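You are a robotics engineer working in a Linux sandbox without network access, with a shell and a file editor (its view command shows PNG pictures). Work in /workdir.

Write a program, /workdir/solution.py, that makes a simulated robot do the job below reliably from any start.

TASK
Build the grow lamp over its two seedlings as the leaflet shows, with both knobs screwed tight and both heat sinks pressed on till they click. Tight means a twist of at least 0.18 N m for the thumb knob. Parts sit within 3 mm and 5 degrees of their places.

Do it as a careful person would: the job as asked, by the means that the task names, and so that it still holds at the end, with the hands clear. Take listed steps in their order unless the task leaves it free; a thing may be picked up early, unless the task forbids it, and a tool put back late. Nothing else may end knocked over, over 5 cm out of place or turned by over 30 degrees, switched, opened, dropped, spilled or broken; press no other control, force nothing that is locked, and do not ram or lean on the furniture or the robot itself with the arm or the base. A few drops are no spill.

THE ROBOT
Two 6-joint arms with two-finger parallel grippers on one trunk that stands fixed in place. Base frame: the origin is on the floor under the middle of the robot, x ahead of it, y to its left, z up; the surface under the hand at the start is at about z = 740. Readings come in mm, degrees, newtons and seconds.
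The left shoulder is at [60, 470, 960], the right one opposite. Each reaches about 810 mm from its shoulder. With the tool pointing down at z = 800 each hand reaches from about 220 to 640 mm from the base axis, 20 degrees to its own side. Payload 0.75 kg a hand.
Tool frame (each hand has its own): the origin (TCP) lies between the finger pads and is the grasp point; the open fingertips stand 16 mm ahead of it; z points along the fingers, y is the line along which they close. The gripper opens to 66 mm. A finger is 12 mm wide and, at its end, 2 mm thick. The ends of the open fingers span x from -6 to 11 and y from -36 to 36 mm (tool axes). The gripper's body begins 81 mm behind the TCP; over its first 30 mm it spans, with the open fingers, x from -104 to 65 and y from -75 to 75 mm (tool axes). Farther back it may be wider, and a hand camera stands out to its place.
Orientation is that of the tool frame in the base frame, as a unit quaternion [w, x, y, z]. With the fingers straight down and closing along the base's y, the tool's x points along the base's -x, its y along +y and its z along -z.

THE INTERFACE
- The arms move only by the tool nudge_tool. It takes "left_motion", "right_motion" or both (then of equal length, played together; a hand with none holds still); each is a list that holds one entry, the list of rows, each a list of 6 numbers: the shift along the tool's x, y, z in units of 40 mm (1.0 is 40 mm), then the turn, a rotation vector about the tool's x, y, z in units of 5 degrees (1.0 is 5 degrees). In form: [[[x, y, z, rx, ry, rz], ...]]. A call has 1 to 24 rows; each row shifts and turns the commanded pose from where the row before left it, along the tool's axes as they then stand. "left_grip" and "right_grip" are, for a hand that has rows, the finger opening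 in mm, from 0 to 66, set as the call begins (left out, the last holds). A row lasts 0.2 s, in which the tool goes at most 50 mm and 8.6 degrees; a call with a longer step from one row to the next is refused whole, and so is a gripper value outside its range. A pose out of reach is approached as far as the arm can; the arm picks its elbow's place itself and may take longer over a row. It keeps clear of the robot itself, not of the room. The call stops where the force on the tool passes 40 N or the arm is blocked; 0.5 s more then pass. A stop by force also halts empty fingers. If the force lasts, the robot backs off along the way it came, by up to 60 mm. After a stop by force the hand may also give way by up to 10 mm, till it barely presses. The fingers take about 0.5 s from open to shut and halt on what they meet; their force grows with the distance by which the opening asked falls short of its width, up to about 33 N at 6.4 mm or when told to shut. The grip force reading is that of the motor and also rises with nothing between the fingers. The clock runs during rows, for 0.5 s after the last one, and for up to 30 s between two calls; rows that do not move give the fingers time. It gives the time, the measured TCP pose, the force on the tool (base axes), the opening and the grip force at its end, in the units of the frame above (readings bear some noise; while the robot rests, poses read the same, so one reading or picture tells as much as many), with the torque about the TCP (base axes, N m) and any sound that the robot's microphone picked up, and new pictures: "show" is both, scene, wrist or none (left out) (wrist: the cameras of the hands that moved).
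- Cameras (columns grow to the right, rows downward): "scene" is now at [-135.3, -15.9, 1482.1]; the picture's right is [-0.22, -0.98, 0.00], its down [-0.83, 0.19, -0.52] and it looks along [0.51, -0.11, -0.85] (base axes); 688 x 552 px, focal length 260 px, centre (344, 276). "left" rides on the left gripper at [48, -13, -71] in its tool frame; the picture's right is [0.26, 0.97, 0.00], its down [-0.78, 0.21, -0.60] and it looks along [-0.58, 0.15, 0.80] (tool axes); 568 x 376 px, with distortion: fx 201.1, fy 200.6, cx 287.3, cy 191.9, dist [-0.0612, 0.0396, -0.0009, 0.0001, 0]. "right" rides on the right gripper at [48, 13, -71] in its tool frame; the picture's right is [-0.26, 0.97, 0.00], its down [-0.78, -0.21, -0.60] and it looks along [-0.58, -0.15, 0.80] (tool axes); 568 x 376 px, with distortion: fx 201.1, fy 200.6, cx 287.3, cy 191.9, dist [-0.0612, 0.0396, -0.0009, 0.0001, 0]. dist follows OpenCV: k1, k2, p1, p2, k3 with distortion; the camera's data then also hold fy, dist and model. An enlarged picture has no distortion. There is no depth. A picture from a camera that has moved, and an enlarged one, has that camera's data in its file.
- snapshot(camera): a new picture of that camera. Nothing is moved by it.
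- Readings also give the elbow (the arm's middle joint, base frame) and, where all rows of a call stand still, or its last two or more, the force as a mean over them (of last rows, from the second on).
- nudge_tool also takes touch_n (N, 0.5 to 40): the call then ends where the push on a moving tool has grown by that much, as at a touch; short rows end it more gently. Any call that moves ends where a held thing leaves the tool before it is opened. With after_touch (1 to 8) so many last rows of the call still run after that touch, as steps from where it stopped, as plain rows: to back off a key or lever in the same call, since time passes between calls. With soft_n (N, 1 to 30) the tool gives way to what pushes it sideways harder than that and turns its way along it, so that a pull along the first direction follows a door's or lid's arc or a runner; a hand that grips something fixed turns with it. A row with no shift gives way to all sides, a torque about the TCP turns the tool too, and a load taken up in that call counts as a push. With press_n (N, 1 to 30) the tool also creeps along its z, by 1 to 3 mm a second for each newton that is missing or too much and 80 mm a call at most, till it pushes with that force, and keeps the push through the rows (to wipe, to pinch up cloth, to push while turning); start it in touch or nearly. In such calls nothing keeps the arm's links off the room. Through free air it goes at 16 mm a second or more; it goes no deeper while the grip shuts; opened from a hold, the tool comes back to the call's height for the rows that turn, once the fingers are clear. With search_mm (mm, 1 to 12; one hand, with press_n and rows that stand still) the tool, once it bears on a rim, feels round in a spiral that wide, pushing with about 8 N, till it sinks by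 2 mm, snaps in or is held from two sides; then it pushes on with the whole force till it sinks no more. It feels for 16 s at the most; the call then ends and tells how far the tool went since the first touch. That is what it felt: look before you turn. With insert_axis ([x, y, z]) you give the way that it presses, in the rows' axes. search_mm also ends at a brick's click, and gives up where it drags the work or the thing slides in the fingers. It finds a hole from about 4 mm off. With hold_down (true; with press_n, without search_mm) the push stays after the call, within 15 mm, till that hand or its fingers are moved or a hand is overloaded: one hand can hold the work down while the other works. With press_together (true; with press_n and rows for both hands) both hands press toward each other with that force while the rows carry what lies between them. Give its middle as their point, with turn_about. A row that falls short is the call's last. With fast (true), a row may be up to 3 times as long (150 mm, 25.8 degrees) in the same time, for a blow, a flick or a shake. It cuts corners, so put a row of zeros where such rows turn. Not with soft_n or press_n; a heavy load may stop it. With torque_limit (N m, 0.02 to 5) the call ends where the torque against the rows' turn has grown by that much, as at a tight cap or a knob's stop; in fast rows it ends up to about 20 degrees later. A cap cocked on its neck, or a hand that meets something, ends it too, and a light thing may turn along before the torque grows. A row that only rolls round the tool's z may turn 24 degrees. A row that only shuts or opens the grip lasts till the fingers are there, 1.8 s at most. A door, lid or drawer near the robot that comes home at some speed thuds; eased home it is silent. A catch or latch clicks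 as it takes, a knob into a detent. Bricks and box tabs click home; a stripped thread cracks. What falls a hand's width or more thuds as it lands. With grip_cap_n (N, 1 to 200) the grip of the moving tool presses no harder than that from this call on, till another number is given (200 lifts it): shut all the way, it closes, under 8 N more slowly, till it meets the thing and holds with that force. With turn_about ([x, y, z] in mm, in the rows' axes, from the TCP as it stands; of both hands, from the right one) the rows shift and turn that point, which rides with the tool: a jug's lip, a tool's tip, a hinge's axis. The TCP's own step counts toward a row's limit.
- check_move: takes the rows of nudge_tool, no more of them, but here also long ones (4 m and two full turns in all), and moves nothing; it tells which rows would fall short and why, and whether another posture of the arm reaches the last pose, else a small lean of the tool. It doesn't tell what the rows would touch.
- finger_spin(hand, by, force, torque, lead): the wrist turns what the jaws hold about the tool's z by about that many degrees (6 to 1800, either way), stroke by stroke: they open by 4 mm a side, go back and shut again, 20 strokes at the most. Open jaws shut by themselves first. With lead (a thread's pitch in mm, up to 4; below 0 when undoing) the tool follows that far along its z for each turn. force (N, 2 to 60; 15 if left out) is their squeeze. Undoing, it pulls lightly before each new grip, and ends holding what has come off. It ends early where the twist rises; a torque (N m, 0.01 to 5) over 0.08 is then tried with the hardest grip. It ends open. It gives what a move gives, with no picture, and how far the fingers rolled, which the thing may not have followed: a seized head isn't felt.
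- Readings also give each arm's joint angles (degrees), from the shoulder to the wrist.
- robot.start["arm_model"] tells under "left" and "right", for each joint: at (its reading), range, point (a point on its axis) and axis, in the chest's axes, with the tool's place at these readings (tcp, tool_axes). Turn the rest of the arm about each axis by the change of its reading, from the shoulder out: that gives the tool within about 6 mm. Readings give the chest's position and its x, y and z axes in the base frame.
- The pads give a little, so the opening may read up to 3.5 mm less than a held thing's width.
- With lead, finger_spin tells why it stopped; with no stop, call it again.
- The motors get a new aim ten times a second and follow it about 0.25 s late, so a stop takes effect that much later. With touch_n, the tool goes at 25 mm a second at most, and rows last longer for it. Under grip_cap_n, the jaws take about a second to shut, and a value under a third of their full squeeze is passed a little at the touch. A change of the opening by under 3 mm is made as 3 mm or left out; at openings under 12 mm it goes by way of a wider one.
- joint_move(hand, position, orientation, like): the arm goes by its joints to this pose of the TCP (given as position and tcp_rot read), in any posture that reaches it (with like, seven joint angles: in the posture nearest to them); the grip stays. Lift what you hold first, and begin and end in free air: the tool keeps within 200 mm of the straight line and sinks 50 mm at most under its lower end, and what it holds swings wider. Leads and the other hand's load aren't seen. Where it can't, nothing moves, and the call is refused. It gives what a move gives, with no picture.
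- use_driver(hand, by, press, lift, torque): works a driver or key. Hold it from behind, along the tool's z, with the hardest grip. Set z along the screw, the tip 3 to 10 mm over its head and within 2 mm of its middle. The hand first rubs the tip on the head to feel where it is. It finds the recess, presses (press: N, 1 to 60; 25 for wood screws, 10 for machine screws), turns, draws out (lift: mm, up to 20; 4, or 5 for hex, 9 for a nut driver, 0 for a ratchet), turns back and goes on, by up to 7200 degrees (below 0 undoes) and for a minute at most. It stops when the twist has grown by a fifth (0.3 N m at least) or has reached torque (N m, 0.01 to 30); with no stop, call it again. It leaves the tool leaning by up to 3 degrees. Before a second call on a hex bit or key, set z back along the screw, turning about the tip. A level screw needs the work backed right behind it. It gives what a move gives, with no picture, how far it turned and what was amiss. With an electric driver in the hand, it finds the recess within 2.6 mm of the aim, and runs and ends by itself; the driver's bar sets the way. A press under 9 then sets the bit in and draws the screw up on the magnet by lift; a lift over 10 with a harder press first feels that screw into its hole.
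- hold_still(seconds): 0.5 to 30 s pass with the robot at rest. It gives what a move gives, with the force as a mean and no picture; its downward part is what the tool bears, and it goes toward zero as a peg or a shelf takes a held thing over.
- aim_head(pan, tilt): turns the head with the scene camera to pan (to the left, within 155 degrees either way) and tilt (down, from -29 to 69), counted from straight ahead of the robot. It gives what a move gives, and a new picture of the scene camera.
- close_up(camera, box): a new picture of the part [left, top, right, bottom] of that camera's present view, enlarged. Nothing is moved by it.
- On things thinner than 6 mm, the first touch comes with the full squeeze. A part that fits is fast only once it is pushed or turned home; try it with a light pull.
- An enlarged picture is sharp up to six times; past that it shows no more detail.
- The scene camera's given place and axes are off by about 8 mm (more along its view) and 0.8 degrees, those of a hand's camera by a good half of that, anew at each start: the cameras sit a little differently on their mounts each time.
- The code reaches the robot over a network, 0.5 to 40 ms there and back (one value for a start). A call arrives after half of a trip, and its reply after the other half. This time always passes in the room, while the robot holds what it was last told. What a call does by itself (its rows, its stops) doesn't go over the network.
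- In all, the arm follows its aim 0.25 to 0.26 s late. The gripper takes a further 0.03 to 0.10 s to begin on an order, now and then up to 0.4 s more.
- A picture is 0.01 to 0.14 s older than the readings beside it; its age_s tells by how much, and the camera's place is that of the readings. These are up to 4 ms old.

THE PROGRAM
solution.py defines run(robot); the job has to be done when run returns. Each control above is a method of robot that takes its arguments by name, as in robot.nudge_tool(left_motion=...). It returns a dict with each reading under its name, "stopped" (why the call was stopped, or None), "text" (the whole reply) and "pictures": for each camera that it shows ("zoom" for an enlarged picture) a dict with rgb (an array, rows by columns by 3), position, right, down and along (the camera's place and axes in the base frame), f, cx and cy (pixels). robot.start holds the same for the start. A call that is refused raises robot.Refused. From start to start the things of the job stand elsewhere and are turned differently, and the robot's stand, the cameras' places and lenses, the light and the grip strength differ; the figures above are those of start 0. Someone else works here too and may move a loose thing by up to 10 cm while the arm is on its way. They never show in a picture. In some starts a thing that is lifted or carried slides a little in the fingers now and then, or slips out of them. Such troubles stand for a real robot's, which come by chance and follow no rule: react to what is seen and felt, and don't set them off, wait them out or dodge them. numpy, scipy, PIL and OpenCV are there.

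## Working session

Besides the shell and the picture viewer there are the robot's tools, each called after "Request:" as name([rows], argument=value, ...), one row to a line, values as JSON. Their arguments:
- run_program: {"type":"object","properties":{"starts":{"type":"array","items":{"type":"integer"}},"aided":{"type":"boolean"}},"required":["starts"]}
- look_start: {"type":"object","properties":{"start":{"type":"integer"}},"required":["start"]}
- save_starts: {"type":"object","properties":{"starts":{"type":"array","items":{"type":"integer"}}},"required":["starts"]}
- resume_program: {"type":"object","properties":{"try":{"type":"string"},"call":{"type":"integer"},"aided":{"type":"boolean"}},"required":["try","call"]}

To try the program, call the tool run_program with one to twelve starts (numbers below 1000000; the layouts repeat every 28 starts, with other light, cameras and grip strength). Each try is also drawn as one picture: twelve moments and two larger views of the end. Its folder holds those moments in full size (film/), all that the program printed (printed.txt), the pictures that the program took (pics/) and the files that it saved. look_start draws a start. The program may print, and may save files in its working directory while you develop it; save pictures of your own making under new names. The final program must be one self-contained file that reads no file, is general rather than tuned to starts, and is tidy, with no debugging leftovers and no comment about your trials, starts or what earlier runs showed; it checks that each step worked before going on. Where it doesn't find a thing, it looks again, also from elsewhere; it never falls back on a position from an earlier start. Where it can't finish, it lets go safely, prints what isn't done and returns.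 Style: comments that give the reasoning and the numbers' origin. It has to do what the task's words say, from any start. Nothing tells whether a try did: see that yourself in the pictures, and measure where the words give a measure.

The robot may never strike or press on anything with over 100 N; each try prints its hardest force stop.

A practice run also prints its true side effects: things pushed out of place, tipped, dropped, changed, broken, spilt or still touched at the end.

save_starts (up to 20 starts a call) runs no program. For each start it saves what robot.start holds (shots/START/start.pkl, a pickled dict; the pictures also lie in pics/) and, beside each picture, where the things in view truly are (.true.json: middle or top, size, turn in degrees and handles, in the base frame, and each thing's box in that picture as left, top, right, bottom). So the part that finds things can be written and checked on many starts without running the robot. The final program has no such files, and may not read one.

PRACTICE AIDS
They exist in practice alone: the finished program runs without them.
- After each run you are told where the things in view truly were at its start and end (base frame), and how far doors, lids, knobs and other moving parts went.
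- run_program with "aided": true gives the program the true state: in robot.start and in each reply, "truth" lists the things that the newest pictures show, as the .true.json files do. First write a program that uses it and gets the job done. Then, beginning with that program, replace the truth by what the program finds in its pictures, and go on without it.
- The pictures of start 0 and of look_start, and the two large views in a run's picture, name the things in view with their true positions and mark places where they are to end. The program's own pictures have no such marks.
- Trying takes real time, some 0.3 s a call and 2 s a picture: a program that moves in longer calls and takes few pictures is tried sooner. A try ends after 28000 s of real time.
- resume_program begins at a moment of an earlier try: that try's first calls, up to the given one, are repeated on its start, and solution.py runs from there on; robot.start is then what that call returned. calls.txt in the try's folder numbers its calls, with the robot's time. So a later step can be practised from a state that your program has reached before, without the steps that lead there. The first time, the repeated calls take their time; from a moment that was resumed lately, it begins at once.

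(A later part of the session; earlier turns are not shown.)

```bash
cd /workdir; cat src/30_arm.py src/40_rig.py
```

```text
# ---------------------------------------------------------------- the arms

UPPER_ARM, FOREARM, HAND = np.array([60.0, 0.0, 300.0]), 300.0, 199.8  # from arm_model
JOINT_LOW = np.array([-170, -100, 2, -170, -100, -170.0])  # arm_model's ranges, less a margin
JOINT_HIGH = np.array([170, 69, 172, 170, 120, 170.0])
STRETCH = 598.0  # shoulder to wrist; the links add up to 606, and the aim must be free to lead
# Degrees by which a joint sags below its aim, and by which it trails it while it slides (fitted to the readings).
# The second rows are the growth of each per metre of reach.
SAG = np.array([[0, 0, 0.3, 0, 0.1, 0], [0, 2.7, 0, 0, 0, 0]])
FRICTION = np.array([[0.11, 0.3, 0.38, 0.16, 0.21, 0.21], [0, 1.7, 0, 0, 0, 0]])
STIFFNESS = np.array([43, 265, 227, 78, 37, 10.4])  # N m per radian, from the forces read while pressing


def about_y(angle):
    c, s = np.cos(np.radians(angle)), np.sin(np.radians(angle))
    return np.array([[c, 0, s], [0, 1, 0], [-s, 0, c]])


def about_z(angle):
    c, s = np.cos(np.radians(angle)), np.sin(np.radians(angle))
    return np.array([[c, -s, 0], [s, c, 0], [0, 0, 1]])


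class Arm:
    """One arm. Poses given to it and read from it are true ones, with the joints' zero errors taken out.

    The controller's aim can't be read, and it wanders by 0.4 mm a call. So it is tracked here, led by the
    joints' sag and friction, and put right after each free move from where the joints have come to rest.
    """

    def __init__(self, rig, name):
        self.rig, self.name = rig, name
        self.sign = 1 if name == "right" else -1
        model = rig.robot.start["arm_model"][name]
        self.shoulder = np.array(model["point"][1]) + np.round(rig.robot.start["chest position"])
        self.zero = np.zeros(6)  # true joint angles less read ones
        self.way = np.zeros(6)  # -1 to 1: which way each joint last slid
        self.read(rig.robot.start)
        self.plan, self.aim = self.q, self.aim_for(self.q)  # where the joints should be; what the controller is told
        self.lens = rig.robot.start["pictures"][name]
        self.nominal_mount = inv(self.tool) @ camera_pose(self.lens)
        self.mount = self.nominal_mount
        self.opening = 66.0
        self.load = self.hold = None  # the thing in the fingers, and its pose in the tool's frame
        self.source = None  # where it stood, and the grip that took it

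    def chain(self, q):
        """Joint points, joint axes and tool pose at these angles."""
        s = self.sign
        swing = about_z(s * q[0])
        elbow = self.shoulder + swing @ about_y(q[1]) @ UPPER_ARM
        fore = swing @ about_y(q[1] + q[2])
        wrist = elbow + FOREARM * fore[:, 2]
        hand = fore @ about_z(s * q[3]) @ about_y(q[4])
        points = np.array([self.shoulder, self.shoulder, elbow, wrist, wrist, wrist])
        axes = np.array([s * UP, swing[:, 1], swing[:, 1], s * fore[:, 2], hand[:, 1], s * hand[:, 2]])
        return points, axes, pose(wrist + HAND * hand[:, 2], hand @ about_z(s * q[5]))

    def solve(self, m):
        """Joint angles for a pose, elbow up and wrist bent down; out of reach, the arm is stretched."""
        x, y, z = m[:3, 3] - HAND * m[:3, 2] - self.shoulder
        upper, span = norm(UPPER_ARM), norm([x, y, z])
        bend = np.arccos(np.clip((span ** 2 - upper ** 2 - FOREARM ** 2) / (2 * upper * FOREARM), -1, 1))
        lift = np.arctan2(np.hypot(x, y), z) - np.arctan2(FOREARM * np.sin(bend), upper + FOREARM * np.cos(bend))
        crook = np.arctan2(UPPER_ARM[0], UPPER_ARM[2])
        swing, q1, q2 = np.degrees([np.arctan2(y, x), lift - crook, bend + crook])
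        r = (about_z(swing) @ about_y(q1 + q2)).T @ m[:3, :3]
        q3, q4, q5 = np.degrees([np.arctan2(r[1, 2], r[0, 2]), np.arccos(np.clip(r[2, 2], -1, 1)),
                                 np.arctan2(r[2, 1], -r[2, 0])])
        return np.array([self.sign * swing, q1, q2, self.sign * q3, q4, self.sign * q5])

    def angles(self, m):
        """The read angles at which the tool truly stands at m."""
        return self.solve(m) - self.zero

    def true_pose(self, q):
        return self.chain(q + self.zero)[2]

    def slack(self, m):
        """How far inside its reach (mm) and joint ranges (degrees) the arm is at m; below 0 it can't."""
        if norm(m[:3, 3] - HAND * m[:3, 2] - self.shoulder) > STRETCH + 6:
            return -10.0
        q = self.angles(m)
        span = norm(self.chain(q)[0][3] - self.shoulder)
        # The wrist is kept well bent and the forearm little rolled: a straight wrist flips over.
        return min(STRETCH - span, *(q - JOINT_LOW), *(JOINT_HIGH - q), q[4] - 13, 75 - abs(q[3]))

    def read(self, reply):
        """Fuse the readings of pose (0.1 mm, 0.12 degrees) and joints (0.1 degrees) into joint angles."""
        q = np.delete(np.array(reply[self.name + "_joint angles"], float), 2)
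        w, x, y, z = reply[self.name + "_tcp_rot"]
        points, axes, m = self.chain(q)
        miss = np.r_[(reply[self.name + "_position"] - m[:3, 3]) / 0.1,
                     turn_of(Rotation.from_quat([x, y, z, w]).as_matrix() @ m[:3, :3].T) / 0.12, np.zeros(6)]
        slope = np.vstack([np.radians(np.cross(axes, m[:3, 3] - points).T) / 0.1, axes.T / 0.12, np.eye(6) / 0.1])
        self.q = q + np.linalg.lstsq(slope, miss, rcond=None)[0]
        self.gap, self.twist = reply[self.name + "_finger_gap"], reply[self.name + "_torque"][2]
        self.push = reply[self.name + "_force"][2]  # upwards; friction alone accounts for up to 8 N of it

    @property
    def tool(self):
        return self.true_pose(self.q)

    def aim_for(self, q):
        reach = norm((self.chain(q)[0][3] - self.shoulder)[:2]) / 1000
        return self.chain(q + (1, reach) @ (self.way * FRICTION - SAG))[2]

    def correct(self, trust):
        """Take that share of each joint's miss as an error of the tracked aim, unless the hand is held up."""
        if self.push < 12:
            self.aim = self.chain(self.solve(self.aim) + trust * np.clip(self.q - self.plan, -1.5, 1.5))[2]

    def send(self, aims, **options):
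        """Play a list of aim poses as rows; ends at the first stop and tells why."""
        longest = 126 if options.get("fast") else 42  # a row may turn by 8.6 degrees, a fast one three times that
        aims = [between(a, b, (i + 1) / count) for a, b in zip([self.aim] + aims, aims)
                for count in [int(span_of(a, b) / longest) + 1] for i in range(count)]
        for first in range(0, len(aims), 24):
            rows, before = [], self.aim
            for aim in aims[first:first + 24]:
                step = inv(before) @ aim
                rows.append([*map(float, step[:3, 3] / 40), *map(float, turn_of(step[:3, :3]) / 5)])
                before = aim
            reply = self.rig.call("nudge_tool", **{self.name + "_motion": [rows], self.name + "_grip": self.opening},
                                  **options)
            stop = reply["stopped"] or ("out of reach" if "out of reach" in reply["text"] else None)
            self.aim = before
            if stop:
                self.plan, self.aim, self.way = self.q, self.chain(self.q)[2], 0 * self.way
            if self.lost_load():
                raise Trouble(f"the {self.load.kind.name} slipped out of the fingers")
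            if stop:
                return stop
        return None

    def lost_load(self):
        return self.load is not None and self.gap < self.load.kind.width - 6

    def paced(self, path, pace):
        """The way through these joint angles cut into rows of up to pace mm, easing in and out."""
        path = np.array([self.plan] + list(path))
        fine = np.vstack([path[:1]] + [np.linspace(a, b, int(np.abs(b - a).max() / 2) + 2)[1:]
                                       for a, b in zip(path, path[1:])])
        poses = [self.chain(q)[2] for q in fine]
        way = np.cumsum([0] + [span_of(a, b) + 1e-6 for a, b in zip(poses, poses[1:])])
        steps = []
        while sum(steps) < way[-1]:
            count = len(steps) + 1
            steps = [min(pace, 4 * 2.2 ** i, 2.5 * 2.0 ** (count - 1 - i)) for i in range(count)]
        marks = np.cumsum(steps) * way[-1] / sum(steps)
        return np.column_stack([np.interp(marks, way, column) for column in fine.T])

    def follow(self, path, pace=30.0, learn=0.6, **options):
        """Go through a list of joint angles (with no pace, one a row). learn is 0 where the hand may touch."""
        start, aims = self.plan, []
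        for q in self.paced(path, pace) if pace else path:
            self.plan, self.way = q, np.clip(self.way + (q - self.plan) / 0.03, -1, 1)
            aims.append(self.aim_for(q))
        stop = self.send(aims, **options)
        self.correct(learn * (np.abs(self.way) > 0.9) * (np.abs(self.plan - start) > 0.02))
        return stop

    def line(self, goal, pace=15.0, learn=0.6):
        """Straight to a pose."""
        here = self.true_pose(self.plan)
        count = int(span_of(here, goal) / 10) + 1
        return self.follow([self.angles(between(here, goal, (i + 1) / count)) for i in range(count)], pace, learn)

    def glide(self, goal, point=(0, 0, 0), side=0.5, spin=1.0):
        """Come down on a pose again and again, till that point of the tool is within side mm of its upright line.

        A joint that sticks may be anywhere in its friction band. So each is made to slide in from one side;
        then a stroke repeats to 0.4 mm, and the arm can go on down with no joint turning back.
        """
        q = self.angles(goal)
        top = self.angles(raised(goal, 12)) - q
        top = np.where(top < 0, -1, 1) * np.maximum(np.abs(top), 0.3)
        for trust in (0.6, 0.5, 0.5, 0.5):
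            self.follow([q + part * top for part in (1, 1, 0.55, 0.2, 0)], None, 0)
            self.correct(trust)
            miss = apply(self.tool, point) - apply(goal, point)
            askew = abs(wrap(yaw_of(self.tool) - yaw_of(goal)))
            if self.push > 12 or norm(miss[:2]) < side and abs(miss[2]) < 2.5 and askew < spin:
                return

    def relax(self):
        """Stop pushing."""
        self.plan, self.way = self.q, 0 * self.way
        self.follow([self.q], None)

    def grip(self, opening, force=200, rows=1):
        self.opening = float(opening)
        self.send([self.aim] * rows, grip_cap_n=force)
        return self.gap



# ---------------------------------------------------------------- what stands on the table

CELL, MAP_CORNER, MAP_SIZE = 2.5, np.array([100.0, -800.0]), np.array([360, 640])


def cells_of(points):
    return np.clip((points[..., :2] - MAP_CORNER) / CELL + 0.5, 0, MAP_SIZE - 1).astype(np.int32)


def disc(radius):
    return cv2.getStructuringElement(cv2.MORPH_ELLIPSE, (2 * int(round(radius)) + 1,) * 2)


class Ground:
    """A height map of the clutter and the given things, widened by a small margin and by a large one.

    A plan for later keeps spare mm more of room and of reach, since all will be measured anew by then.
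    """

    def __init__(self, clutter, things, spare=0.0):
        self.spare, tops = spare, np.full(MAP_SIZE, TABLE, np.float32)
        hulls = [apply(thing.pose, hull) for thing in things for hull in thing.kind.bulk]
        for hull in sorted(hulls, key=lambda hull: hull[:, 2].max()):
            cv2.fillConvexPoly(tops, cv2.convexHull(cells_of(hull)[:, ::-1].copy()), float(hull[:, 2].max()))
        self.tops = np.maximum(tops, clutter)
        self.near, self.wide = (cv2.dilate(self.tops, disc(margin / CELL)) for margin in (2.5 + spare, 15))

    def headroom(self, points):
        """The least height of the points above the map, with the small margin and with the large one."""
        x, y = cells_of(points).T
        return (points[:, 2] - self.near[x, y]).min(), (points[:, 2] - self.wide[x, y]).min()


# ---------------------------------------------------------------- the robot as a whole

class Rig:
    """Both arms and the cameras, and what is known of the table."""

    def __init__(self, robot):
        self.robot, self.arms, self.things = robot, [], []
        self.arms = [Arm(self, name) for name in ("right", "left")]
        self.clutter = np.full(MAP_SIZE, TABLE, np.float32)
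        self.active, self.snapped, self.doubts = self.arms[0], False, []

    def call(self, name, **arguments):
        reply = getattr(self.robot, name)(**arguments)
        if "left_position" in reply:
            self.snapped |= bool(re.search("snap|click", str(reply.get("heard"))))
            for arm in self.arms:
                arm.read(reply)
                if arm.load:
                    arm.load.pose = arm.tool @ arm.hold
        return reply

    def all(self, kind):
        return [thing for thing in self.things if thing.kind is kind]

    def loose(self, *kinds):
        return [thing for thing in self.things if thing.kind in kinds and not thing.fitted]

    def ground(self, *without, coming=()):
        without += tuple(arm.load for arm in self.arms)
        things = [thing for thing in self.things if thing not in without] + list(coming)
        return Ground(self.clutter, things, 5 * bool(coming))

    # ------------------------------------------------------------ moving

    def body(self, arm, q, gap, load=True):
        """Points on the hand, its load and the forearm at these joint angles."""
        joints, _, tool = arm.chain(q + arm.zero)
        forearm = np.linspace(joints[3], joints[2], 14)[:, None] + grid((-36, 36), (-36, 36), (-42, -42), pitch=18)
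        points = [apply(tool, gripper_points(gap)), forearm.reshape(-1, 3)]
        if load and arm.load:
            points.append(apply(tool @ arm.hold, arm.load.kind.shape.hull[::3]) - arm.load.kind.slide * UP)
        return np.vstack(points)

    def route(self, arm, goal):
        """Joint angles along a way to the goal: up, across as low as is safe, and down."""
        ground, ends = self.ground(), (arm.tool, goal)

        def aloft(m, height):
            m = raised(m, max(0, height - m[2, 3]))
            x, y, z = m[:3, 3] - HAND * m[:3, 2] - arm.shoulder
            excess = max(0, 1 - np.sqrt(STRETCH ** 2 - z ** 2) / np.hypot(x, y))
            return shifted(m, (-excess * x, -excess * y, 0))

        def climb(m, height):
            """Straight up from m; where the wrist would run out of its range, it stays as it is."""
            path = [arm.angles(m)]
            for z in np.linspace(m[2, 3], height, 9)[1:]:
                q = arm.angles(aloft(m, z))
                path.append(q if arm.slack(arm.true_pose(q)) > -2 else np.r_[q[:3], path[-1][3:]])
            return path

        def headroom(path):
            return np.min([(*ground.headroom(points), points[:, 2].min())
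                           for points in (self.body(arm, q, max(arm.gap, arm.opening)) for q in path)], axis=0)

        # Long moves stay above the small loose parts, wherever they may have got to.
        tallest = max([0] + [thing.kind.height for thing in self.loose(POT, SHADE, SINK) if thing is not arm.load])
        floor = TABLE + (max(tallest, 30) + 15) * (norm((goal - ends[0])[:2, 3]) > 70)
        allowed = min(0, *(headroom([arm.angles(m)])[0] for m in ends)) - 1
        lowest = min(m[2, 3] for m in ends)
        # A way round in front of the lamp is taken only if it saves much height.
        for _, height, detour in sorted((height + 90 * detour, height, detour) for detour in (0, 1)
                                        for height in np.arange(lowest, 1160, 15)):
            up, down = (climb(m, height) for m in ends)
            marks = [up[-1], down[-1]]
            if detour:
                middle = arm.true_pose(np.mean(marks, axis=0))
                marks.insert(1, arm.angles(aloft(shifted(middle, (self.base.at[0] - 160 - middle[0, 3], 0, 0)), height)))
            across = [q for a, b in zip(marks, marks[1:])
                      for q in np.linspace(a, b, int(np.abs((b - a) * (1, 1, 1, .4, .4, .25)).max() / 1.5) + 2)]
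            if all(wide > 12 and low > floor for _, wide, low in (headroom([q]) for q in across)) and \
                    headroom(up + down)[0] > allowed and all(arm.slack(arm.true_pose(q)) > -2 for q in marks):
                return up + across + down[::-1]
        raise Trouble(f"the {arm.name} arm finds no free way")

    def travel(self, arm, goal):
        self.active = arm
        for other in self.arms:
            if other is not arm:
                self.park(other)
        stop = arm.follow(self.route(arm, goal), 35)
        if stop:
            raise Trouble(f"the {arm.name} arm was stopped on its way: {stop}")
        if span_of(arm.tool, goal) > 6:
            arm.line(goal)

    def park(self, arm):
        """Out of the other arm's way and out of the head camera's sight of the parts."""
        spot = tool_pose((250, -arm.sign * 480, 1030))
        if norm(arm.tool[:3, 3] - spot[:3, 3]) > 30:
            arm.follow(self.route(arm, spot), 40)

    # ------------------------------------------------------------ looking with a hand's camera

    def view(self, arm, points, margin=6.0):
        """An enlarged picture of these points and margin mm round them, with the fingers masked."""
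        lens = arm.lens
        size = np.array(lens["rgb"].shape[1::-1])
        seen = apply(inv(arm.tool @ arm.mount), points)
        depth = np.maximum(seen[:, 2:], 20)
        low, high = (np.clip((lens["cx"], lens["cy"]) + lens["f"] * (seen[:, :2] + sign * margin) / depth, 0, size)
                     for sign in (-1, 1))
        low, high = low.min(0), high.max(0)
        half = size / 2 * max(1 / 6, *((high - low) / size))
        middle = np.clip((low + high) / 2, half, size - half)
        picture = self.call("close_up", camera=arm.name, box=[*map(float, middle - half), *map(float, middle + half)])
        picture = picture["pictures"]["zoom"]
        # The joints creep a little after a move, so their angles are taken from the picture's own data.
        q = arm.solve(camera_pose(picture) @ inv(arm.nominal_mount))
        view = self.masked(View(picture, arm.true_pose(q) @ arm.mount), arm, arm.true_pose(q))
        view.q = q
        return view

    def masked(self, view, arm, tool):
        view.tool = tool
        for side in (-1, 1):
            sections = apply(tool, finger_sections(arm.gap, side))
            for pair in zip(sections, sections[1:]):
                view.block(np.vstack(pair))
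        return view

    def others(self, thing):
        """The things that may stand in the way of a look at this one."""
        return [(other.kind.shape, other.pose) for other in self.things
                if other is not thing and norm((other.at - thing.at)[:2]) < 260]

    # ------------------------------------------------------------ calibration

    def vantages(self, arm, target, count, distances):
        """Poses that see the target well, in postures as unlike each other as the room allows."""
        ground, found = self.ground(), []
        towards = np.degrees(np.arctan2(*(target - arm.shoulder)[1::-1]))
        for heading, lean, roll, distance in itertools.product(range(-80, 81, 20), (-10, 5, 20, 35), (-45, 0, 45),
                                                               distances):
            m = tool_pose(target, towards + heading, lean) @ pose(by=(0, 0, roll)) @ pose((-10, 0, -distance))
            if arm.slack(m) > 3 and ground.headroom(self.body(arm, arm.angles(m), 66))[1] > 55:
                found.append(arm.angles(m))
        if not found:
            return []
        found = np.array(found)
        scaled = found / (found.std(0) + 1)
        chosen = [norm(scaled - scaled.mean(0), axis=1).argmin()]
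        while len(chosen) < count:
            chosen.append(norm(scaled[:, None] - scaled[chosen], axis=2).min(1).argmax())
        order = chosen[:1] + sorted(chosen[1:], key=lambda i: found[i, 5])
        return [arm.true_pose(found[i]) for i in order]

    def calibrate(self, base):
        """Find the joints' zero errors and the cameras' true mounts from several looks at the base."""
        sights, first = {}, base.pose
        # Expected errors: the joints, the cameras (from the task's text), and the base as the head saw it.
        spread = np.array(([1, 1, 1, 2, 2, 2] + [3, 3, 3, .35, .35, .35]) * 2 + [20, 20, 2])
        x = np.zeros(27)

        def misfit(trial):
            for arm, own in zip(self.arms, trial[:24].reshape(2, 12)):
                arm.zero, arm.mount = own[:6], pose(own[6:9], own[9:]) @ arm.nominal_mount
            base.pose = first @ upright((*trial[24:26], 0), trial[26])
            misses = [trial / spread]
            for (arm, view), (_, seen, whiten) in sights.items():
                drift = inv(arm.true_pose(view.q) @ arm.mount @ seen) @ base.pose
                misses.append(whiten @ np.r_[drift[:3, 3], turn_of(drift[:3, :3])])
            return np.concatenate(misses)

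        def measure(arm, view, doubt):
            view.camera = arm.true_pose(view.q) @ arm.mount
            _, m = view.search(BASE.shape, base.pose, np.array((1, 1, .4, 0, 0, .2)) * doubt, self.others(base))
            m, share, cover = fit([view], BASE.shape, m, (20, 20, 20, 4, 4, 4), (7, 5, 3, 2, 1.3, 1)[2 * (doubt < 5):],
                                  self.others(base))
            if share > max(0.55, sights.get((arm, view), [0])[0] - 0.02):
                # The arm model itself is good to about 0.4 mm and 0.15 degrees.
                whiten = inv(np.linalg.cholesky(cover + np.diag([.16] * 3 + [.02] * 3)))
                sights[arm, view] = share, inv(view.camera) @ m, whiten
                x[:] = least_squares(misfit, x, x_scale=spread, loss="soft_l1", f_scale=2, max_nfev=12).x
                misfit(x)

        for arm in self.arms:
            views = []
            for m in self.vantages(arm, base.at + 15 * UP, 7, (150, 210)):
                self.travel(arm, m)
                doubt = (55, 15, 8)[min(sum(seer is arm for seer, _ in sights), 2)]
                views.append(self.view(arm, apply(base.pose, BASE.shape.hull), doubt))
                measure(arm, views[-1], doubt)
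            # The first views were matched from a poor guess and may have caught on wrong edges.
            for view in views + views:
                measure(arm, view, 3)
            if sum(seer is arm for seer, _ in sights) < 4:
                raise Trouble(f"the {arm.name} hand's camera can't make out the base")
```

```bash
cd /workdir; cat src/45_survey.py src/50_plan.py
```

```text
# ---------------------------------------------------------------- finding the parts

STOCK = {BASE: 1, SAUCER: 1, BAR: 1, HOLDER: 1, POST: 2, POT: 2, SINK: 2, MODULE: 2, SHADE: 2, KNOB: 2}
# Colours against the table's own, which cancels the light and the camera's cast: the logarithms of
# brightness, of red over green and of blue over green, then the scatter of each (measured in close-ups).
TONES = {WHITE: (.28, -.07, .12, .2, .04, .05), GREEN: (-.75, -.58, -.28, .35, .2, .12),
         CLAY: (-.75, .43, -.15, .35, .11, .11), WOOD: (-.65, .24, -.27, .35, .08, .11),
         BLACK: (-1.35, -.07, .14, .4, .1, .12), PINK: (-.15, .49, .33, .35, .13, .22),
         BLUE: (-1.05, -.52, .66, .45, .2, .22)}
MAP_POINTS = np.dstack([*(MAP_CORNER[:, None, None] + CELL * np.indices(MAP_SIZE)), np.full(MAP_SIZE, TABLE)])


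class Outlook:
    """A wide view of the table, sorted by colour."""

    def __init__(self, view):
        self.view = view
        logs = np.log(cv2.GaussianBlur(view.rgb.astype(np.float32), (0, 0), 1) + 8)
        # Most of the work area is bare, so its median is the table's colour.
        uv = view.pixels(grid((300, 700), (-400, 400), (TABLE, TABLE), pitch=6))
        x, y = uv[view.open_at(uv)].astype(int).T
        logs -= np.median(logs[y, x], axis=0)
        self.tone = np.dstack([logs.mean(2), logs[..., 0] - logs[..., 1], logs[..., 2] - logs[..., 1]])
        # Shadows darken the table but hardly tint it.
        self.bare = (norm(self.tone[..., 1:], axis=2) < 0.07) & (self.tone[..., 0] > -0.7)
        lit = self.flat(self.bare & (self.tone[..., 0] > -0.4), 0) > 0.5
        lit = cv2.morphologyEx(lit.astype(np.uint8), cv2.MORPH_OPEN, disc(6))
        self.table = cv2.fillConvexPoly(0 * lit, cv2.convexHull(cv2.findNonZero(lit)), 1) > 0 if lit.any() else lit > 0

    def likeness(self, hue):
        tone = np.array(TONES[hue], np.float32)
        return np.exp(-0.25 * (((self.tone - tone[:3]) / tone[3:]) ** 2).sum(2) ** 2 / 3)

    def flat(self, picture, height):
        """The picture laid out on the map's cells, as if all that it shows were this high over the table."""
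        uv = self.view.pixels(MAP_POINTS + height * UP).astype(np.float32)
        return cv2.remap(picture.astype(np.float32), uv, None, cv2.INTER_LINEAR)

    def cover(self, things, margin=0.0):
        """Which pixels these things take up, with margin mm round them."""
        mask = np.zeros(self.bare.shape, np.uint8)
        for thing in things:
            for hull in thing.kind.bulk:
                corners = cv2.convexHull(np.clip(self.view.pixels(apply(thing.pose, hull)), -2e4, 2e4).astype(np.int32))
                cv2.fillConvexPoly(mask, corners, 1)
                cv2.polylines(mask, [corners], True, 1, int(2 * margin * self.view.scale(thing.at)) + 1)
        return mask > 0

    def shows_gone(self, thing):
        """Whether there is bare table where the thing should be. The steel posts mirror the table."""
        if thing.kind is POST or not self.view.open_at(self.view.pixels(thing.at[None]))[0]:
            return False
        return self.bare[self.cover([thing])].mean() > 0.6

    def guesses(self, kind, likeness):
        """The poses at which the kind's footprint is best filled by its colour, with little of that round it."""
        flat = self.flat(likeness, 0.4 * kind.shape.high[2])
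        half, scores = int(kind.radius / CELL) + 10, []
        yaws = range(0, 180, 10) if kind.radius > 40 else [0]
        for yaw in yaws:
            corners = np.round(apply(upright((0, 0, 0), yaw), kind.shape.hull)[:, 1::-1] / CELL + half)
            stamp = cv2.fillConvexPoly(np.zeros((2 * half + 1,) * 2, np.float32), cv2.convexHull(corners.astype(np.int32)), 1)
            ring = cv2.dilate(stamp, disc(9)) - cv2.dilate(stamp, disc(4))
            scores.append(cv2.filter2D(flat, -1, stamp / stamp.sum() - 0.7 * ring / ring.sum()))
        score, best = np.max(scores, axis=0) * self.table, np.argmax(scores, axis=0)
        least = max(0.06, 0.3 * score.max())
        for _ in range(6):
            cell = np.unravel_index(score.argmax(), score.shape)
            if score[cell] > least:
                yield upright(MAP_POINTS[cell], yaws[best[cell]])
            score[norm(MAP_POINTS - MAP_POINTS[cell], axis=2) < 10 + 0.7 * kind.radius] = 0

    def find_post(self, known):
        """A further post, by its edges alone: in a slot of its holder, or else anywhere on the bare table."""
        others, taken = [(thing.kind.shape, thing.pose) for thing in known], Ground(TABLE, known).near > TABLE
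        for holder in (thing for thing in known if thing.kind is HOLDER):
            for m in (holder.pose @ pose((0, y, 10)) for y in (-33, 33)):
                if all(norm(thing.at - m[:3, 3]) > 20 for thing in known):
                    m, share, _ = locate([self.view], POST.shape, m, (5, 5, 0, 0, 0, 0), (3, 3, .1, .1, .1, 1), others)
                    if share > 0.55:
                        return Thing(POST, m)
            for spot in known[0].at + grid((-150, 150), (-300, 300), (0, 0), pitch=100):
                m, share, _ = locate([self.view], POST.shape, pose(spot), (55, 55, 0, 0, 0, 45), (5, 5, .1, .1, .1, 5),
                                     others)
                if share > 0.75 and not taken[tuple(cells_of(m[:3, 3]))]:
                    return Thing(POST, m)
        return None

    def find(self, kind, known, depth=0.1):
        """The best match for a further part of this kind that stands within depth mm of the table, or None."""
        if kind is POST:
            return self.find_post(known)
        view, others = self.view, [(thing.kind.shape, thing.pose) for thing in known]
        free = ~self.cover(known, 3) & (view.blocked == 0)
        likeness, best = self.likeness(kind.shape.solids[0].hue) * free, (0.0, None)
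        for m in self.guesses(kind, likeness):
            if any(thing.kind is BASE and abs(m[1, 3] - thing.at[1]) > 480 for thing in known):
                continue  # that far to the side lie the parts of other jobs
            spin = 10 if kind.radius > 40 else kind.symmetry / 2
            reach = 10 + 0.15 * kind.height
            m, share, _ = locate([view], kind.shape, m, (reach, reach, 0, 0, 0, spin),
                                 (5 + depth, 5 + depth, depth, .1, .1, 5 if spin else .01), others)
            inside = self.cover([Thing(kind, m)]) & free
            fill = likeness[inside].sum() / (inside.sum() + 20)
            # The posts hide a good part of their holder's outline.
            if share > SEEN + (-0.05 if kind is HOLDER else 0.1) and fill > kind.fill and share + fill > best[0]:
                best = share + fill, Thing(kind, m)
            if best[0] > 0.7 + kind.fill and share > 0.7:
                break
        return best[1]

    def clutter(self, known, base):
        """Heights of all else on the table: as tall as it can be, going by its outline in this one view."""
        odd = cv2.morphologyEx((~self.bare & ~self.cover(known, 6)).astype(np.uint8), cv2.MORPH_OPEN, disc(4))
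        odd = cv2.morphologyEx(odd, cv2.MORPH_CLOSE, disc(4))
        taken, tops = self.table.copy(), np.full(MAP_SIZE, TABLE, np.float32)
        for height in range(0, 220, 10):
            taken &= self.flat(odd, height) > 0.5
            tops += 10 * taken
        tops = cv2.morphologyEx(tops, cv2.MORPH_CLOSE, disc(5))
        # Only the leaflets behind the work are tall, and they lean back by 30 degrees; what stands beside it
        # (a tank of 100 mm at most) merely seems so where its outline runs into theirs.
        face = TABLE + np.maximum(2 * CELL * np.cumsum(tops > TABLE, axis=0, dtype=np.float32), 55)
        return np.minimum(tops, np.where(MAP_POINTS[..., 0] > base.at[0] + 150, face, TABLE + 120))


class Surveyor(Rig):
    """Keeps track of where the parts stand."""

    head_error = np.eye(4)

    def overview(self, pan=0):
        """The head camera's view of the work area, pieced together from six pictures enlarged four times."""
        for arm in self.arms:
            self.park(arm)
        wide = self.call("aim_head", pan=pan, tilt=48)["pictures"]["scene"]
        h, w = (length / 4 for length in wide["rgb"].shape[:2])
        tiles = [[self.call("close_up", camera="scene", box=[w * x, h * y, w * (x + 1), h * (y + 1)])["pictures"]["zoom"]
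                  for x in (0.5, 1.5, 2.5)] for y in (1, 2)]
        whole = dict(tiles[0][0], rgb=np.vstack([np.hstack([tile["rgb"] for tile in row]) for row in tiles]))
        return Outlook(View(whole, self.head_error @ camera_pose(whole)))

    def missing(self):
        return [kind for kind, count in STOCK.items() if len(self.all(kind)) < count]

    def take_stock(self, outlook):
        """Drop the loose things that have left their spots, and look for those that are missing."""
        held = [arm.load for arm in self.arms]
        self.things = [thing for thing in self.things if thing.fitted or thing in held or not outlook.shows_gone(thing)]
        for kind in self.missing():
            while kind in self.missing() and (thing := outlook.find(kind, self.things)):
                self.things.append(thing)

    def search(self, near):
        """Look for the missing parts from above with the hands' cameras, beginning near that point."""
        x, y, _ = self.base.at
        targets = grid((x - 110, x + 130), (y - 270, y + 270), (TABLE, TABLE), pitch=270)
        for target in sorted(targets, key=lambda target: norm(target - near)):
            for arm in sorted(self.arms, key=lambda arm: norm(arm.shoulder - target)):
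                for m in self.vantages(arm, target, 1, (260, 320)) if self.missing() else ():
                    self.travel(arm, m)
                    self.take_stock(Outlook(self.view(arm, target + grid((-150, 150), (-170, 170), (0, 0), pitch=170))))

    def survey(self, near):
        """Find the lamp and the loose parts anew."""
        head = self.overview()
        m, share, _ = locate([head.view], BASE.shape, self.base.pose, (110, 110, 0, 0, 0, 30), (5, 5, .1, .1, .1, 5),
                             [(thing.kind.shape, thing.pose) for thing in self.things if thing is not self.base])
        if share > SEEN + 0.1 and span_of(self.base.pose, m) > 12:
            self.move_lamp(self.base.pose, m)
        self.take_stock(head)
        self.search(near)

    def forget(self, thing):
        """Drop a part that is not where it was. A post may have been moved together with its holder."""
        mates = self.loose(POST, HOLDER) if thing.kind is POST else []
        self.things = [other for other in self.things
                       if other is not thing and not (other in mates and norm(other.at - thing.at) < 80)]

    def move_lamp(self, before, after):
        """One built-in part was found to have moved, so all the others have moved with it."""
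        for thing in self.things:
            if thing.fitted:
                thing.pose = standing(after) @ inv(standing(before)) @ thing.pose

    def align_head(self, view, seen):
        """Take the likeliest error of the head's camera that makes the base, where it stands, look as it was seen."""
        error = (8, 8, 16, .8, .8, .8)  # from the task's text
        seen = fit([view], BASE.shape, seen, error, (4, 3, 2, 2), prior=self.base.pose,
                   frame=inv(self.base.pose) @ view.camera)[0]
        self.head_error = self.base.pose @ inv(seen)

    def prepare(self):
        """Find the base, calibrate the hands' cameras and the head's on it, then find all the rest."""
        for pan in (0, 6, -6):
            first = self.overview(pan)
            if base := first.find(BASE, [], 30):
                break
        else:
            raise Trouble("the base is not seen")
        seen, self.base, base.fitted = base.pose, base, True
        base.pose = upright((*base.at[:2], TABLE), yaw_of(seen))
        self.things = [base]
        self.take_stock(first)
        # Till the cameras are calibrated, everything may stand 30 mm from where it seems to.
        self.clutter = first.clutter(self.things, base)
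        self.clutter = cv2.dilate(self.ground().tops, disc(30 / CELL))
        self.calibrate(base)
        self.align_head(first.view, seen)
        self.things, head = [base], self.overview()
        self.take_stock(head)
        self.table, self.clutter = head.table, head.clutter(self.things, base)
        self.search((base.at[0] + 150, base.at[1] + 280, TABLE))  # the posts hide what stands behind them
        self.clutter = head.clutter(self.things, base)


# ---------------------------------------------------------------- planning grips

LEANS = range(0, 55, 5)  # beyond 50 degrees the hand's camera meets the table
SMALL = (POST, POT, KNOB, SHADE, MODULE, SINK)


class Place:
    """Where a part goes: a point in the frame of the thing that carries it (none: a spot on the table).

    depth is how far the part travels from first meeting its carrier till it is seated, and over how much
    higher it must be to come in sideways. It is turned like its carrier, or like the thing given as guide.
    """

    def __init__(self, carrier, at, depth=0.0, over=0.0, yaw=0.0, guide=None):
        self.carrier, self.at, self.depth, self.yaw = carrier, np.array(at, float), depth, yaw
        self.clear, self.guide, self.marks = depth + over, guide or carrier, [carrier] if carrier else []

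    @property
    def pose(self):
        if not self.carrier:
            return upright(self.at, self.yaw)
        return upright(apply(self.carrier.pose, self.at), yaw_of(self.guide.pose))

    def focus(self, mark):
        """The point of that mark that matters for this place."""
        return raised(self.pose, self.depth)[:3, 3]


class Studs(Place):
    """The bar's place, given by the tips of the two studs."""

    def __init__(self, posts):
        super().__init__(posts[0], (0, 0, 0), POST_TOP - SHOULDER)
        self.marks = posts

    @property
    def pose(self):
        a, b = (self.focus(post) for post in self.marks)
        way = (a - b) / norm(a - b)
        # The camera looks along the bar, and its error along its sight grows with the square of the distance.
        middle = np.average([a - STUD * way, b + STUD * way], 0, [post.seen_from ** -4 for post in self.marks])
        return upright(middle - self.depth * UP, np.degrees(np.arctan2(way[1], way[0])))

    def focus(self, mark):
        return apply(mark.pose, (0, 0, POST_TOP))


def cheapest(options):
    """The option with the least first entry, or one that costs infinitely much."""
    return min(options, key=lambda option: option[0], default=(np.inf,))


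def in_way(points, thing, margin=9.0):
    """Whether any of the points comes within that margin of a small part."""
    near = norm(points[:, :2] - thing.at[:2], axis=1) < thing.kind.radius + margin
    return (points[near, 2] < thing.at[2] + thing.kind.height + 3).any()


class Planner(Surveyor):
    """Chooses arm and grip for each move of a part. Costs are in rough units of risk."""

    def strain(self, arm, tool, gap, ground, rise):
        """The cost of having the hand at this pose and rising from it; infinite if that can't be done."""
        slack = arm.slack(tool)
        if min(slack, arm.slack(raised(tool, rise))) < ground.spare / 2:
            return np.inf
        q = arm.angles(tool)
        near, wide = ground.headroom(self.body(arm, q, gap, load=False))
        return 2 * (wide < 0) + max(0, 1 - slack / 12) + abs(q[5]) / 120 + abs(q[3]) / 40 if near > 0 else np.inf

    def grips(self, arm, kind, m, ground, rise=0, headings=None):
        """The cost of each grip (heading, lean, offset) that is possible on a part at m."""
        # More than 60 mm off its middle the bar may swing in a weak grip: a last resort, never planned ahead.
        last_resort = np.inf if ground.spare else 10
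        costs = {(heading, lean, offset): lean / 15 + (offset / 25 if offset <= 60 else last_resort)
                 + self.strain(arm, standing(m) @ kind.grip(heading, lean, offset), kind.opening, ground,
                               max(rise, kind.hover))
                 for heading, lean, offset in itertools.product(headings or kind.headings, LEANS, kind.offsets)}
        return {grip: cost for grip, cost in costs.items() if cost < np.inf}

    def best_grip(self, kind, m, ground):
        """The best grip of either arm on a part at m: cost, arm, grip."""
        return cheapest((cost, arm, grip) for arm in self.arms for grip, cost in self.grips(arm, kind, m, ground).items())

    def strokes(self, arm, knob, place):
        """The grips on a knob at its place that can be turned clockwise by 45 degrees or more: cost, grip, how far."""
        m = place.pose
        costs = self.grips(arm, KNOB, m, self.ground(knob), place.clear + 20)
        for (heading, lean, offset), cost in costs.items():
            roll, span = arm.angles(m @ KNOB.grip(heading, lean))[5], 0
            while span < 270 and ((heading - span - 15) % 360, lean, offset) in costs:
                roll, before = arm.angles(m @ KNOB.grip(heading - span - 15, lean))[5], roll
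                if abs(roll - before) > 90:
                    break
                span += 15
            if span >= 45:
                yield cost + lean / 8, (heading, lean, offset), span

    def endings(self, arm, thing, place):
        """The cost of each grip with which the thing can be put in that place."""
        if thing.kind is KNOB:
            return {grip: cost for cost, grip, _ in self.strokes(arm, thing, place)}
        return self.grips(arm, thing.kind, place.pose, self.ground(thing), place.clear + 20)

    @staticmethod
    def pair(kind, first, second):
        """The cheapest two grips that are the same on the part, up to its symmetry: cost, first, second."""
        best = {}
        for grip in sorted(second, key=second.get, reverse=True):
            best[grip[0] % kind.symmetry if kind.keyed else 0, *grip[1:]] = grip
        pairs = [(grip, best.get((grip[0] % kind.symmetry if kind.keyed else 0, *grip[1:]))) for grip in first]
        return min([(first[a] + second[b], a, b) for a, b in pairs if b], default=(np.inf, None, None))

    def lamp(self):
        """Stand-ins for the tall parts of the finished lamp: pots and posts, then what the posts carry."""
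        top = PLATE + SHOULDER
        parts = ((POT, HOLE, PLATE + 2.5), (POST, STUD, PLATE), (BAR, 0, top), (KNOB, STUD, top + BAR_TOP),
                 (SINK, HOLE, top + 25))
        return [Thing(kind, self.base.pose @ pose((side * x, 0, z))) for kind, x, z in parts for side in (-1, 1)]

    def spots(self, thing, taboo=np.zeros((0, 3))):
        """Bare spots for a part to wait on, clear of the taboo points; the middle, which both arms reach, first."""
        bare = self.table & (self.ground(thing).tops < TABLE + 1)
        bare[tuple(cells_of(taboo[taboo[:, 2] < TABLE + thing.kind.height + 15]).T)] = False
        points = grid((220, 560), (-380, 380), pitch=20)
        room = CELL * ndimage.distance_transform_edt(bare)[tuple(cells_of(points).T)] - thing.kind.radius
        found = []
        for i in np.argsort(np.abs(points[:, 1]) + points[:, 0] - 4 * np.minimum(room, 35)):
            if room[i] > 15 and all(norm(points[i] - other) > 45 for other in found):
                found.append(points[i])
        return [(*point, TABLE) for point in found[:10]]

    def layovers(self, thing, starts, spots):
        """The ways to set the thing down on these spots: cost, arm, grip, spot, grip there; and the grips there."""
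        kind, ground = thing.kind, self.ground(thing)
        for spot in spots:
            there = {arm: self.grips(arm, kind, pose(spot), ground, headings=range(0, 360, 15)) for arm in self.arms}
            for yaw in range(0, kind.symmetry if kind.keyed else 1, 15):
                turned = {arm: {((heading - yaw) % 360, *rest): cost for (heading, *rest), cost in there[arm].items()
                                if (heading - yaw) % 360 in kind.headings} for arm in self.arms}
                for arm in starts:
                    cost, a, b = self.pair(kind, starts[arm], turned[arm])
                    yield (cost, arm, a, Place(None, spot, yaw=yaw), b), turned

    def plan(self, thing, place):
        """The cheapest next move of the thing towards its place: cost, arm, grip, where to, grip there."""
        kind, ground = thing.kind, self.ground(thing)
        starts = {arm: self.grips(arm, kind, thing.pose, ground) for arm in self.arms}
        ends = {arm: self.endings(arm, thing, place) for arm in self.arms}
        moves = [(cost, arm, a, place, b) for arm in self.arms for cost, a, b in [self.pair(kind, starts[arm], ends[arm])]]
        # Setting a part down on the way costs time and is one more chance for a slip.
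        least = 6 + sum(min([np.inf] + [c for costs in side.values() for c in costs.values()]) for side in (starts, ends))
        if kind in SMALL and cheapest(moves)[0] > least + 2:
            for (cost, *move), there in self.layovers(thing, starts, self.spots(thing)):
                moves.append((cost + 6 + min(self.pair(kind, there[arm], ends[arm])[0] for arm in self.arms), *move))
        return cheapest(moves)

    def plan_aside(self, thing, starts, taboo=np.zeros((0, 3))):
        """The cheapest move of the thing to a spot from which it can be taken even when the lamp stands."""
        spots, later = self.spots(thing, taboo), self.ground(thing, coming=self.lamp())
        ease = {spot: self.best_grip(thing.kind, pose(spot), later)[0] for spot in spots}
        return cheapest((cost + ease[tuple(spot.at)], arm, a, spot, b)
                        for (cost, arm, a, spot, b), _ in self.layovers(thing, starts, spots))

    def drags(self, bar, ground):
        """Ways to pull the bar along with shut fingers in a big hole: cost, arm, tool poses, end pose, swept points."""
        rim = BAR.shape.solids[0].hull[::4]
        for arm, side in itertools.product(self.arms, (-1, 1)):
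            hole = (side * HOLE, 0, 0)
            over = pose(apply(bar.pose, hole) + 2.5 * UP)
            hooks = sorted(((lean / 15 + self.strain(arm, over @ BAR.grip(heading, lean), 0, ground, BAR.hover), heading, lean)
                            for heading in range(0, 360, 15) for lean in LEANS))[:3]
            for (cost, heading, lean), way in itertools.product(hooks, np.radians(range(0, 360, 20))):
                step = 10 * np.array([np.cos(way), np.sin(way), 0])
                # The fingers cross the hole's play, about one step, before they bear on its wall.
                m, tools, swept = bar.pose, [shifted(over @ BAR.grip(heading, lean), i * step) for i in (0, 1)], []
                while cost < np.inf and len(tools) < 16 and step @ (arm.shoulder - m[:3, 3]) > 0:
                    # A rod that rubs on the table turns as if it had a radius of gyration of a third of its length.
                    spin = np.cross(m[:3, :3] @ hole, step)[2] / (HOLE ** 2 + 88 ** 2)
                    m = shifted(swivel(apply(m, hole), np.degrees(spin)) @ m, step)
                    tools = tools + [shifted(tools[-1], step)]
                    if ground.headroom(apply(m, rim) + 2 * UP)[0] < 0 or self.strain(arm, tools[-1], 0, ground, BAR.hover) > 9:
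                        break
                    swept = swept + [apply(m, rim), self.body(arm, arm.angles(tools[-1]), 0)]
                    if len(tools) % 2:
                        yield cost + len(tools) / 10, arm, tools, m, np.vstack(swept)

    def plan_room(self, thing, coming=(), gone=()):
        """How to get at a thing that no grip reaches: cost, parts to set aside, points to keep clear, drag.

        coming will stand there by the time that it is taken, and gone will be gone.
        """
        kind, movable = thing.kind, [other for other in self.loose(*SMALL) if other is not thing]
        then, options = self.ground(thing, *movable, coming=coming), []
        drags = self.drags(thing, self.ground(thing, *movable)) if kind is BAR and thing.at[2] < TABLE + 10 else ()
        for effort, puller, tools, m, swept in [(0, None, None, thing.pose, np.zeros((0, 3))), *drags]:
            crossed = {other for other in movable if in_way(swept, other)}
            for arm in [puller] if puller else self.arms:
                for grip, cost in self.grips(arm, kind, m, then).items():
                    body = self.body(arm, arm.angles(standing(m) @ kind.grip(*grip)), kind.opening)
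                    aside = crossed | {other for other in movable if other not in gone and in_way(body, other)}
                    if aside or puller:
                        options.append((effort + cost + 3 * len(aside), aside, np.vstack([swept, body]),
                                        puller and (puller, tools)))
        return cheapest(options)
```

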